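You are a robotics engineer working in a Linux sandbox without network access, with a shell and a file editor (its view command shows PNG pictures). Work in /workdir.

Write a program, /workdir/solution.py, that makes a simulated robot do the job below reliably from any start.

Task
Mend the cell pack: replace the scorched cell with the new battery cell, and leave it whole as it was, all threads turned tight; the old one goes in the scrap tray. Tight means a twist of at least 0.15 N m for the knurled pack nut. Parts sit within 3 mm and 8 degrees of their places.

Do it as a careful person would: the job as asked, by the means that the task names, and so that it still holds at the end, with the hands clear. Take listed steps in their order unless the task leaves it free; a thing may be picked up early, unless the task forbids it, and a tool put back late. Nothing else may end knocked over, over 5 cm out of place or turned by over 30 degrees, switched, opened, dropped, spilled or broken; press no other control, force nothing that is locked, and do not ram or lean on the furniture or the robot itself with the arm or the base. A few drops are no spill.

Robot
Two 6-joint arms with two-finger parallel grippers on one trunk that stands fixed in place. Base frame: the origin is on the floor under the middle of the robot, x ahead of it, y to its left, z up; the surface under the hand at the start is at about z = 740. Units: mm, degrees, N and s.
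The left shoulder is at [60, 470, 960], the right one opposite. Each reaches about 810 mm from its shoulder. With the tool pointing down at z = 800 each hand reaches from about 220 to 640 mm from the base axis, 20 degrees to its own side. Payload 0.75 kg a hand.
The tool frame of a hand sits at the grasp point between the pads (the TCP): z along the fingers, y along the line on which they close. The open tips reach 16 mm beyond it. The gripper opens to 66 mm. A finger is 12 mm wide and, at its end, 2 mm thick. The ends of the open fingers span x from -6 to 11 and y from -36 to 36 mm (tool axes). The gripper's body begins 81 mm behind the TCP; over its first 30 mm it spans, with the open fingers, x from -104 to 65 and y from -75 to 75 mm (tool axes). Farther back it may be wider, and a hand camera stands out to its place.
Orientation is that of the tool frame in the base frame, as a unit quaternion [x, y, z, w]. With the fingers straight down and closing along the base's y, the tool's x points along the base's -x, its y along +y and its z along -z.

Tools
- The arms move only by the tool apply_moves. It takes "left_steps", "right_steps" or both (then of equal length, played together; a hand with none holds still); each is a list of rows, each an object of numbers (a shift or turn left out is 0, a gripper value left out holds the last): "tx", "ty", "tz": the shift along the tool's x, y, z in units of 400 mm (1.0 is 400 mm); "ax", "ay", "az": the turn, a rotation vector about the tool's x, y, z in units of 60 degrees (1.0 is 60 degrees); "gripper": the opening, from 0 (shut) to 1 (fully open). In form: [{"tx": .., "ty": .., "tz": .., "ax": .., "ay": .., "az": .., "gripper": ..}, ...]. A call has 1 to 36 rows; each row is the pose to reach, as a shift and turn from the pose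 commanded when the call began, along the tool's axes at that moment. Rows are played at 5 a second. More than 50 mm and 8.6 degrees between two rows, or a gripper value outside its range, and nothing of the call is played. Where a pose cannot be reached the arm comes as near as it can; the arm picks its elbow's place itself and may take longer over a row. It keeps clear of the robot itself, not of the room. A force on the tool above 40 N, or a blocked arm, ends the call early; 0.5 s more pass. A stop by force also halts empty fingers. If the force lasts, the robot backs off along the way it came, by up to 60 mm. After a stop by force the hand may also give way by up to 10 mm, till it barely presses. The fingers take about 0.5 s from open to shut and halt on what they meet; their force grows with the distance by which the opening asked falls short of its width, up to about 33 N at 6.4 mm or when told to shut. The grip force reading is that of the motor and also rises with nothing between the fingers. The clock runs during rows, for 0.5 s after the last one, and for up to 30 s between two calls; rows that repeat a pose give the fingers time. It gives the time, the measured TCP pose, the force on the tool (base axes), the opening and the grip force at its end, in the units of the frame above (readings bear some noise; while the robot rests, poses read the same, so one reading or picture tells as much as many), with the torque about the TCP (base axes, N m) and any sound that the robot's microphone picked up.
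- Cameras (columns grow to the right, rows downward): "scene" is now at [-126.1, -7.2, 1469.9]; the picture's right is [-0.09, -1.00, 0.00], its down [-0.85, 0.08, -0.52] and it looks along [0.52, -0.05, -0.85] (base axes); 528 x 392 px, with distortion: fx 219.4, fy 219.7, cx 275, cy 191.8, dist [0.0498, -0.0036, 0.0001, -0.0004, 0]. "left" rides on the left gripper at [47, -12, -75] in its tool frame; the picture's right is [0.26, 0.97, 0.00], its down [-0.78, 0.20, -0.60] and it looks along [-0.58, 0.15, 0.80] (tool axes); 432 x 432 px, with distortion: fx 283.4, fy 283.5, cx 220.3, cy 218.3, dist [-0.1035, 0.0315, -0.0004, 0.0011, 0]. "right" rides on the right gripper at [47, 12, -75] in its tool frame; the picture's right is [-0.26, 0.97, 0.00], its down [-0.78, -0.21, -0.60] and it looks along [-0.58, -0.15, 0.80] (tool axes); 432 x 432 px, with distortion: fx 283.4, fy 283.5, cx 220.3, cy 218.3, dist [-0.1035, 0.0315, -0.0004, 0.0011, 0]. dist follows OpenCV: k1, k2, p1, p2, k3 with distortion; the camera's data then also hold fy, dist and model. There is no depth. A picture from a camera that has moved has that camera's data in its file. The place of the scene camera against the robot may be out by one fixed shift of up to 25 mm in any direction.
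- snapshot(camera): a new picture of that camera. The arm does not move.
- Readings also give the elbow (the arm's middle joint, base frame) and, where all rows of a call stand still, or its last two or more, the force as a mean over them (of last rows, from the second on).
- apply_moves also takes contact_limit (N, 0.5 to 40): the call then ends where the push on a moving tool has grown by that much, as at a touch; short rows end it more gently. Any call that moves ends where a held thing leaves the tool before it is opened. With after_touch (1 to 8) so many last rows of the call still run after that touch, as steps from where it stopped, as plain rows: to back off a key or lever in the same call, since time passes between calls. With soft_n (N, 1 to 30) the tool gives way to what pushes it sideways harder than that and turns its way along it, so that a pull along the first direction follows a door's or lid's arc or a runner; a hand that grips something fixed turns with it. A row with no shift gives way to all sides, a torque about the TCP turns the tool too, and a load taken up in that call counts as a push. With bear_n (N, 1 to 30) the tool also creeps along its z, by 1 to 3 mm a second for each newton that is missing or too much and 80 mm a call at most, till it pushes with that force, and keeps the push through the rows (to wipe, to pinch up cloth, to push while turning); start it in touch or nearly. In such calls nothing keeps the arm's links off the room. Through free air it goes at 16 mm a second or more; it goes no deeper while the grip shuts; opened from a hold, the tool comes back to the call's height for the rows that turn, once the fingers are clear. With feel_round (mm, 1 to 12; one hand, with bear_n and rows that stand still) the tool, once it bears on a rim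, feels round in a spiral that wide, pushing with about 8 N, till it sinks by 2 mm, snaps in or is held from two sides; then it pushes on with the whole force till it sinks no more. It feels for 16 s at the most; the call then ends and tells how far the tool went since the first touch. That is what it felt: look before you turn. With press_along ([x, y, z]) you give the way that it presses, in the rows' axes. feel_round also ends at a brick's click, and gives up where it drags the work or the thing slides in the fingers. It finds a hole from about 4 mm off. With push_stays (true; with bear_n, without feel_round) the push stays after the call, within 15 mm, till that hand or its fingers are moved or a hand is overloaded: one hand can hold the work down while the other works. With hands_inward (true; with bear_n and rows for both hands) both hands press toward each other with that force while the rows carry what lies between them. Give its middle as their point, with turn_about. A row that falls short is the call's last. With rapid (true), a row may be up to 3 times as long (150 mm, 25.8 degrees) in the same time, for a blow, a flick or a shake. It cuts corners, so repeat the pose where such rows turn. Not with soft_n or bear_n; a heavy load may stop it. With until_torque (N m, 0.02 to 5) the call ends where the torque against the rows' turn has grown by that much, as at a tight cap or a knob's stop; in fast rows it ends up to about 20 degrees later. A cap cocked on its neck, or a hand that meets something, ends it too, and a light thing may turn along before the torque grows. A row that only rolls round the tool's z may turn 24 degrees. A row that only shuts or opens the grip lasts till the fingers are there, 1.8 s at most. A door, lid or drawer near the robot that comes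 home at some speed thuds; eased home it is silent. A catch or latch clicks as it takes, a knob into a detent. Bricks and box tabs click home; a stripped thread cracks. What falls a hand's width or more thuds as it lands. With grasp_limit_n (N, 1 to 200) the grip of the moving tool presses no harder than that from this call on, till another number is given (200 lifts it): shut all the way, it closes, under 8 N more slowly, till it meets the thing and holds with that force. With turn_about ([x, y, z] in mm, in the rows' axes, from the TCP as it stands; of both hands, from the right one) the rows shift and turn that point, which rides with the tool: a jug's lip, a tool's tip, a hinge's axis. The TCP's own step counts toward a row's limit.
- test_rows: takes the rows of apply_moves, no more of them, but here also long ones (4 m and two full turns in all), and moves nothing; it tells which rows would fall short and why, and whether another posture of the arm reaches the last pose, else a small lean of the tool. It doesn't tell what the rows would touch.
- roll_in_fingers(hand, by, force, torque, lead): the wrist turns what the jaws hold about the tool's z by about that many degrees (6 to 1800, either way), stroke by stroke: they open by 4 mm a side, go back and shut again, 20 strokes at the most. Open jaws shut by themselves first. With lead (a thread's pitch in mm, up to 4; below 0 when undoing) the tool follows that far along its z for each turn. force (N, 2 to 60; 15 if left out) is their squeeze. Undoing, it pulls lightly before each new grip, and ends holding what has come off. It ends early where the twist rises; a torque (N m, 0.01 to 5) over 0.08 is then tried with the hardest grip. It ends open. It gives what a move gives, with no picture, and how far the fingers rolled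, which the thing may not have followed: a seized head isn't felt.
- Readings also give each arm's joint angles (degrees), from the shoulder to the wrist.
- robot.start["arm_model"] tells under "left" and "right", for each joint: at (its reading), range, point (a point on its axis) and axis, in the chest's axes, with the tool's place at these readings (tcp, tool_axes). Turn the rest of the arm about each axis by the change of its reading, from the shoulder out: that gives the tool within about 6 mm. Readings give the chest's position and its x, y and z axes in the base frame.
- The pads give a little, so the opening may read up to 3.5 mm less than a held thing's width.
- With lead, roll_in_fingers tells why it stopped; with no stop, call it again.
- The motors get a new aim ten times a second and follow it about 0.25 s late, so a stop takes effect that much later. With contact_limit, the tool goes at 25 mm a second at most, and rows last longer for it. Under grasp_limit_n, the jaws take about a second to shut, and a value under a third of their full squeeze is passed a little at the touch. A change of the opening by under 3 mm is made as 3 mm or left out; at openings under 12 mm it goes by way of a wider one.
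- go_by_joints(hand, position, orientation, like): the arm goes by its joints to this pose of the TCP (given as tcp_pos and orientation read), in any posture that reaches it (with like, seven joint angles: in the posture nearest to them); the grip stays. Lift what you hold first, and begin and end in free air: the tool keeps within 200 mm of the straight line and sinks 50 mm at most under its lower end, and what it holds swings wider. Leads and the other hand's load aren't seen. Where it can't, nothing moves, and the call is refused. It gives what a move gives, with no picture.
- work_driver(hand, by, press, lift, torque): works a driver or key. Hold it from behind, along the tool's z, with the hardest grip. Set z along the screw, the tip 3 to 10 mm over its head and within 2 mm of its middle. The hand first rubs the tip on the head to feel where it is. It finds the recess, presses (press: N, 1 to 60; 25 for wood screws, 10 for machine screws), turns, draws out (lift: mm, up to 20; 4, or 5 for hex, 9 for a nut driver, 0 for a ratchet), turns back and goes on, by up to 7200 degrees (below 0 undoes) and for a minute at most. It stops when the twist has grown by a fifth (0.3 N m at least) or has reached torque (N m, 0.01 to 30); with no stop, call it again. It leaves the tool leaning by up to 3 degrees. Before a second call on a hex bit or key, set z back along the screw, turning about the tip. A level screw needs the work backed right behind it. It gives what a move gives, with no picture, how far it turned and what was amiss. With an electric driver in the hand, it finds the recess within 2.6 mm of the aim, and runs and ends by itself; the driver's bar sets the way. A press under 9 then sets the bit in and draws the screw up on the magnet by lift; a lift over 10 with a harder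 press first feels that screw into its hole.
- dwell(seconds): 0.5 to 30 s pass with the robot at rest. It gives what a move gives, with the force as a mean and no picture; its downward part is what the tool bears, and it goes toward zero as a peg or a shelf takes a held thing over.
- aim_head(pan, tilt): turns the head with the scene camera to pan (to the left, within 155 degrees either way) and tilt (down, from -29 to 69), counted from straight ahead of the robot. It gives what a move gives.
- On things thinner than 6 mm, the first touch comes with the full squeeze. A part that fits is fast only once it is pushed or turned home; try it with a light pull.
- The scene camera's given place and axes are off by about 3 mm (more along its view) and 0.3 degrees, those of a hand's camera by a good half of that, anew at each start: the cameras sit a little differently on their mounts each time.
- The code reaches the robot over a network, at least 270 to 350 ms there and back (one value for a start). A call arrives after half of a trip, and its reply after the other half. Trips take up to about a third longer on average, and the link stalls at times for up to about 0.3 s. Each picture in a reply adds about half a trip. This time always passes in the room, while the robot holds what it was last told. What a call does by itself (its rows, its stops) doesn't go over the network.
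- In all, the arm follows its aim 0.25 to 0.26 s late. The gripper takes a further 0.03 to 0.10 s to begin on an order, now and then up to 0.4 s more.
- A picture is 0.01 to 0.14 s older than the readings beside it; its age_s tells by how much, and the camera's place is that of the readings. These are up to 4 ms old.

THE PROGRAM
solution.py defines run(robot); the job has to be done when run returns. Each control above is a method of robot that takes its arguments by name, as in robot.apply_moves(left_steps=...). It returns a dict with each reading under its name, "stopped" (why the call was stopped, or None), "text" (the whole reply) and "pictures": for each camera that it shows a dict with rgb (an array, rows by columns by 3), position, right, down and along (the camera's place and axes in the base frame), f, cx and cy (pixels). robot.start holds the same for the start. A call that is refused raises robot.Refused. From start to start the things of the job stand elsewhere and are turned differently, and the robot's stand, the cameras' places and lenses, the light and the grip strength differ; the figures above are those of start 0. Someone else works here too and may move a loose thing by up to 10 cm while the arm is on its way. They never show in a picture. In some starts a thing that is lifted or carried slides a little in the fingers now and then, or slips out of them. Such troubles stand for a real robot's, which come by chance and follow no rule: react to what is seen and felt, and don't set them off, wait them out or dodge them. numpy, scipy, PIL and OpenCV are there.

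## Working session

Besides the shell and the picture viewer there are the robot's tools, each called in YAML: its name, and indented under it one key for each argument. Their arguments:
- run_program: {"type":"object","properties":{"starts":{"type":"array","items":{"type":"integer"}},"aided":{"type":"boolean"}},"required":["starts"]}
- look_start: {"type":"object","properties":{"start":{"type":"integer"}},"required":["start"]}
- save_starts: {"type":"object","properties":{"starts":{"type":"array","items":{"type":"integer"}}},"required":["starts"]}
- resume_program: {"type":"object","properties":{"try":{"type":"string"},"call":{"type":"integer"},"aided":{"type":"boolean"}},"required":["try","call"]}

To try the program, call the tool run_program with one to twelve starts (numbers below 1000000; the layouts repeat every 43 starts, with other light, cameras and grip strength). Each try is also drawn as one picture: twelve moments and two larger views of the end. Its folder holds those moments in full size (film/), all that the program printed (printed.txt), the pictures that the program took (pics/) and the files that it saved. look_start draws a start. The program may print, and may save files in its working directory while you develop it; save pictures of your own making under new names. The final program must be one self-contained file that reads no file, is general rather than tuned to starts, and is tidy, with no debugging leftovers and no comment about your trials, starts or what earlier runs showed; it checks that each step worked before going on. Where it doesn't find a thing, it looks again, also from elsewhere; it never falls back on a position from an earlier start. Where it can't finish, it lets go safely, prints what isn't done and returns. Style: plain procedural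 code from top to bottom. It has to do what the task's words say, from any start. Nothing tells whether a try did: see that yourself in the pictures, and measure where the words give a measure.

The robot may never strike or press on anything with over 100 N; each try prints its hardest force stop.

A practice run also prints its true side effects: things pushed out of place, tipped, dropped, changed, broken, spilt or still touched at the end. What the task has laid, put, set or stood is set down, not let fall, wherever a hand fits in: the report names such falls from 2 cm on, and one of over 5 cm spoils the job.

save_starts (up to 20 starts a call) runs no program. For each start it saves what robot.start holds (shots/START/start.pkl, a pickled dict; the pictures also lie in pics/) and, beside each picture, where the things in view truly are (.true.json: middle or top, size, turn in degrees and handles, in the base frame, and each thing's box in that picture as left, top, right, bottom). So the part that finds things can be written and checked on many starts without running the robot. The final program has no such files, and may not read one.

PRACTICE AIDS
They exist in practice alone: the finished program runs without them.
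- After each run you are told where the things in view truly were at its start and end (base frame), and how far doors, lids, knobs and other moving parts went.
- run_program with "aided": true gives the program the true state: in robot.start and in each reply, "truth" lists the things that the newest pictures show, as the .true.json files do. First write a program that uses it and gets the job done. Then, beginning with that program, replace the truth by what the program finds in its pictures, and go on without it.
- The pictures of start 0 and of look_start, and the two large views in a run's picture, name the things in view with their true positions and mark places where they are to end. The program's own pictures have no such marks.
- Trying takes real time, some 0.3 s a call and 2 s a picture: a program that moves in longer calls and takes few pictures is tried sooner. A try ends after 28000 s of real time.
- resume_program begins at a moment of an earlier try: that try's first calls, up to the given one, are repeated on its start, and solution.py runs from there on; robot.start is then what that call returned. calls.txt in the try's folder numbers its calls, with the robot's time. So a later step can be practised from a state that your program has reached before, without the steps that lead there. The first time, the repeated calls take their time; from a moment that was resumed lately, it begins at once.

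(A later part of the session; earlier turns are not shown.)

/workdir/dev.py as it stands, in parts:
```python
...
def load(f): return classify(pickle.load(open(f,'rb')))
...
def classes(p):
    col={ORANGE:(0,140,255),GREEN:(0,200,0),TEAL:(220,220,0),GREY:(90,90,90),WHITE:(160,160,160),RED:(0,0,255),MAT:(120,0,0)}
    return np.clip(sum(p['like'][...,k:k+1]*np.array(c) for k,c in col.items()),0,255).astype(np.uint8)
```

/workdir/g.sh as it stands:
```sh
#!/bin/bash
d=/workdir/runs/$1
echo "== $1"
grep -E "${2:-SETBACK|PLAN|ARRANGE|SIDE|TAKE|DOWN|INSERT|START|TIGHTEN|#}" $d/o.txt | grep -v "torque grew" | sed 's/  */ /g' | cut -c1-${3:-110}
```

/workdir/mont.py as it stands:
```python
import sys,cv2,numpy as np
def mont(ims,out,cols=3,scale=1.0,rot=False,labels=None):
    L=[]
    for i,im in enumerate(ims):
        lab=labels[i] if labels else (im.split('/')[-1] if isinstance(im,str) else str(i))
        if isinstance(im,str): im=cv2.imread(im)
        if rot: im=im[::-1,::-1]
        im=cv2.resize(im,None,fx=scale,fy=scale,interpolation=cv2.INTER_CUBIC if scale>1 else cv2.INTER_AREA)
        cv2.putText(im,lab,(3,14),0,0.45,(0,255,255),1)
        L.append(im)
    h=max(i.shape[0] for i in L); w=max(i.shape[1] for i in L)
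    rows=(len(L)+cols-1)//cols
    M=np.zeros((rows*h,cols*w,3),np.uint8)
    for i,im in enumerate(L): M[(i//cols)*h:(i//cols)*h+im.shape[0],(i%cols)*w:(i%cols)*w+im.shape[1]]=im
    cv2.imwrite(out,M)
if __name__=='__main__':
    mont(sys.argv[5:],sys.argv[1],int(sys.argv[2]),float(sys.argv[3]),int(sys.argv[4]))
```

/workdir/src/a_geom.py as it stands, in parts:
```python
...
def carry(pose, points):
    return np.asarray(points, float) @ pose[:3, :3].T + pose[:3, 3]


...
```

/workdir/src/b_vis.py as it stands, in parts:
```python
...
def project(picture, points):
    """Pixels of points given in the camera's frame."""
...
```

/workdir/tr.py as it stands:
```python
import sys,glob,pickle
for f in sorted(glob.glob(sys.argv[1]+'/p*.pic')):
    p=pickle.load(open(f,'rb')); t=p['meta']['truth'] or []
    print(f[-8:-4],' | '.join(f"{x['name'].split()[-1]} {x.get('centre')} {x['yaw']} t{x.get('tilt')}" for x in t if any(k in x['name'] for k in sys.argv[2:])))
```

```bash
cd /workdir; ./g.sh 040_start3 " T |pic|SETB|#|load" 160
```

```text
== 040_start3
446.6 pic 303
467.5 # 319 apply_moves ["left hand out of reach, approached as far as the arm can: row 7 (row 7: the arm can't take that pose from this posture; short by 6.0 m
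467.5 SETBACK the left arm was stopped on its way
469.1 # 320 apply_moves ['heard: thud']
477.4 pic 325
495.3 load old 0.48 13 [ 5.01 0.21 61.94] [-2.77 0.41]
495.3 load old 0.52 14 [11.73 0.05 58.18] [-7.22 0.41]
495.3 pic 339
505.7 pic 345
505.7 T old [([367.0, 273.0, 749.0], -154.0, 90)]
510.3 pic 348
514.9 pic 351
522.5 pic 355
527.8 pic 358
544.8 load new 0.52 71 [ 1.25 0.72 65.48] [ 0.41 -0.4 ]
544.8 pic 371
555.1 pic 377
555.1 T new [([270.0, 204.0, 749.0], -99.0, 90), ([341.0, 47.0, 780.0], -81.0, 0), ([336.0, 74.0, 780.0], -79.0, 0)]
559.7 pic 380
564.2 pic 383
571.7 pic 387
575.5 pic 390
596.0 load top 0.94 261 [ 2.3 0.15 18.93] [0.27 0.73]
596.0 pic 404
598.1 # 405 apply_moves ['heard: thud']
604.0 # 408 apply_moves ['left hand out of reach, approached as far as the arm can: row 5 (row 5: joint 5 at its end (1 is at the shoulder); short by 20.0 mm an
606.8 pic 410
606.8 T top [([457.0, 67.0, 750.0], -104.0, 0)]
612.6 pic 413
617.1 pic 416
625.2 pic 420
```

```bash
cd /workdir; cat > x.py <<'E'
exec(open('dev.py').read())
def crop(k,pt):
    p=load(f'runs/040_start3/p{k:04d}.pic'); u=project(p,carry(inv(p['pose']),pt)).astype(int); u=np.clip(u,70,362)
    f=lambda im,i: cv2.resize(im[u[1]-70:u[1]+70,u[0]-70:u[0]+70][::-1,::-1],None,fx=2,fy=2,interpolation=i)
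    return np.vstack([f((255*(p['rgb'][:,:,::-1]/255.)**0.7).astype(np.uint8),cv2.INTER_CUBIC),f(classes(p),cv2.INTER_NEAREST)[40:240]])
a=np.hstack([crop(k,[367,273,749]) for k in (348,351,355)]+[crop(413,[507,150,747])])
b=np.hstack([crop(k,[270,204,749]) for k in (380,383,387)]+[crop(348,[507,150,747])])
cv2.imwrite('pics/a.png',np.vstack([a,b]))
E
python3 x.py
```

```text
(no output)
```

View /workdir/pics/a.png

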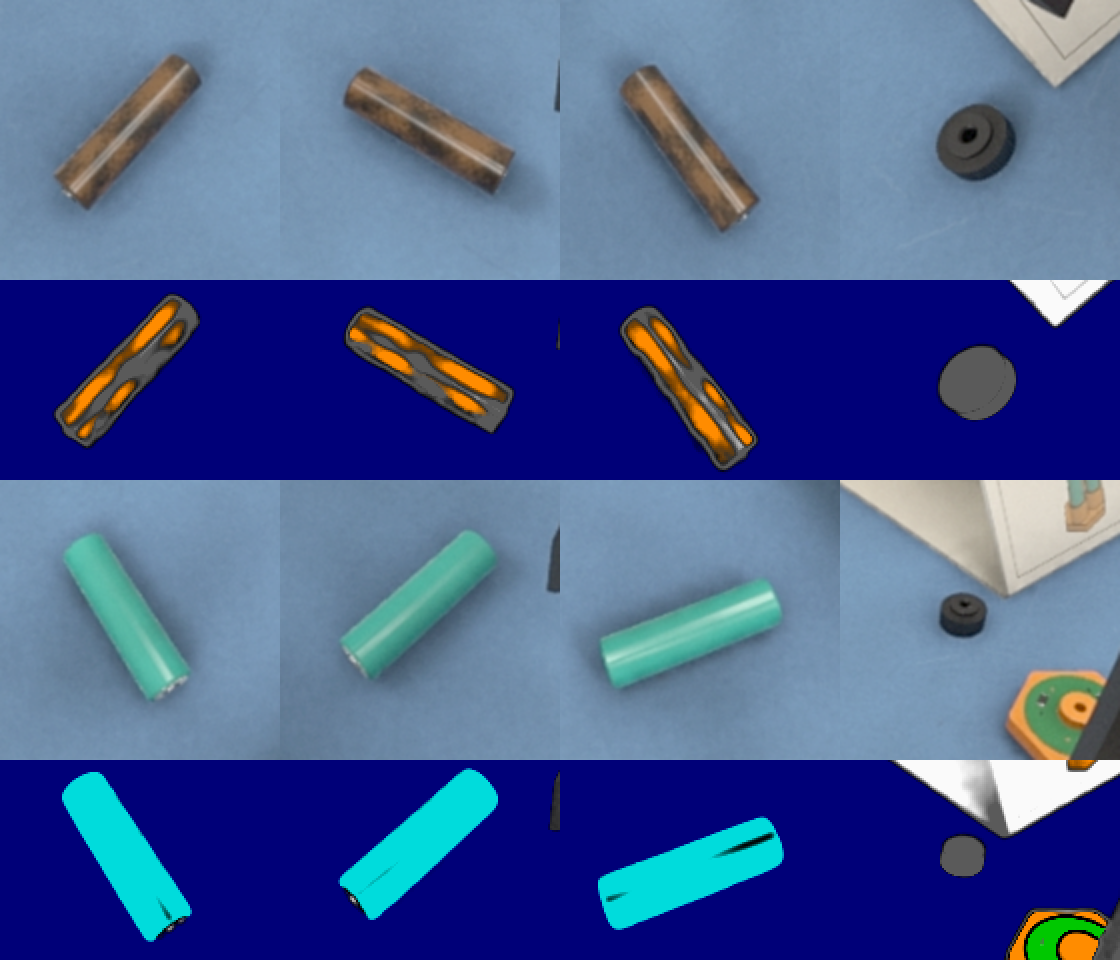

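```bash
cd /workdir; python3 tr.py runs/040_start3 nut | tail -1; cat > x.py <<'E'
exec(open('dev.py').read())
def crop(f,pt,h=45):
    p=load(f); u=project(p,carry(inv(p['pose']),pt)).astype(int); print(f,u,p['pose'][:3,3]-pt); u=np.clip(u,h,432-h)
    return cv2.resize((255*(p['rgb'][:,:,::-1]/255.)**0.6).astype(np.uint8)[u[1]-h:u[1]+h,u[0]-h:u[0]+h][::-1,::-1],(240,240),interpolation=cv2.INTER_CUBIC)
R='runs/040_start3/p%04d.pic'
a=np.hstack([crop(R%k,[270,204,749]) for k in (351,355,416,420)]+[crop(R%420,[507,150,747])])
b=[crop(R%303,[340,161,747])]
for r in ('039_start5','039_start18','039_start11','034_start25'):
    L=open(f'runs/{r}/o.txt').read().split('\n'); i=[i for i,l in enumerate(L) if 'fit nut' in l][0]
    k=int(L[i-1].split()[-1]); xy=[float(x) for x in L[i].split('[')[2].split()[:2]]
    b.append(crop(f'runs/{r}/p{k:04d}.pic',xy+[747]))
cv2.imwrite('pics/a.png',np.vstack([a,np.hstack(b)]))
E
python3 x.py
```

```text
0420 nut [507.0, 150.0, 747.0] 13.0 t180
runs/040_start3/p0351.pic [300 -76] [ 63.46   9.27 205.76]
runs/040_start3/p0355.pic [132 217] [110.66 129.29 209.34]
runs/040_start3/p0416.pic [542 108] [ 141.52 -187.31  204.83]
runs/040_start3/p0420.pic [-157   21] [211.42 -78.42 205.67]
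runs/040_start3/p0420.pic [239 -52] [-25.58 -24.42 207.67]
runs/040_start3/p0303.pic [225 121] [-42.9   22.72 147.76]
runs/039_start5/p0218.pic [223 132] [ 17.57 -42.48 129.81]
runs/039_start18/p0262.pic [222 135] [ 32.9   36.09 132.62]
runs/039_start11/p0275.pic [218 142] [ -7.53  45.27 125.87]
runs/034_start25/p0568.pic [223 124] [-47.8    0.32 141.3 ]
```

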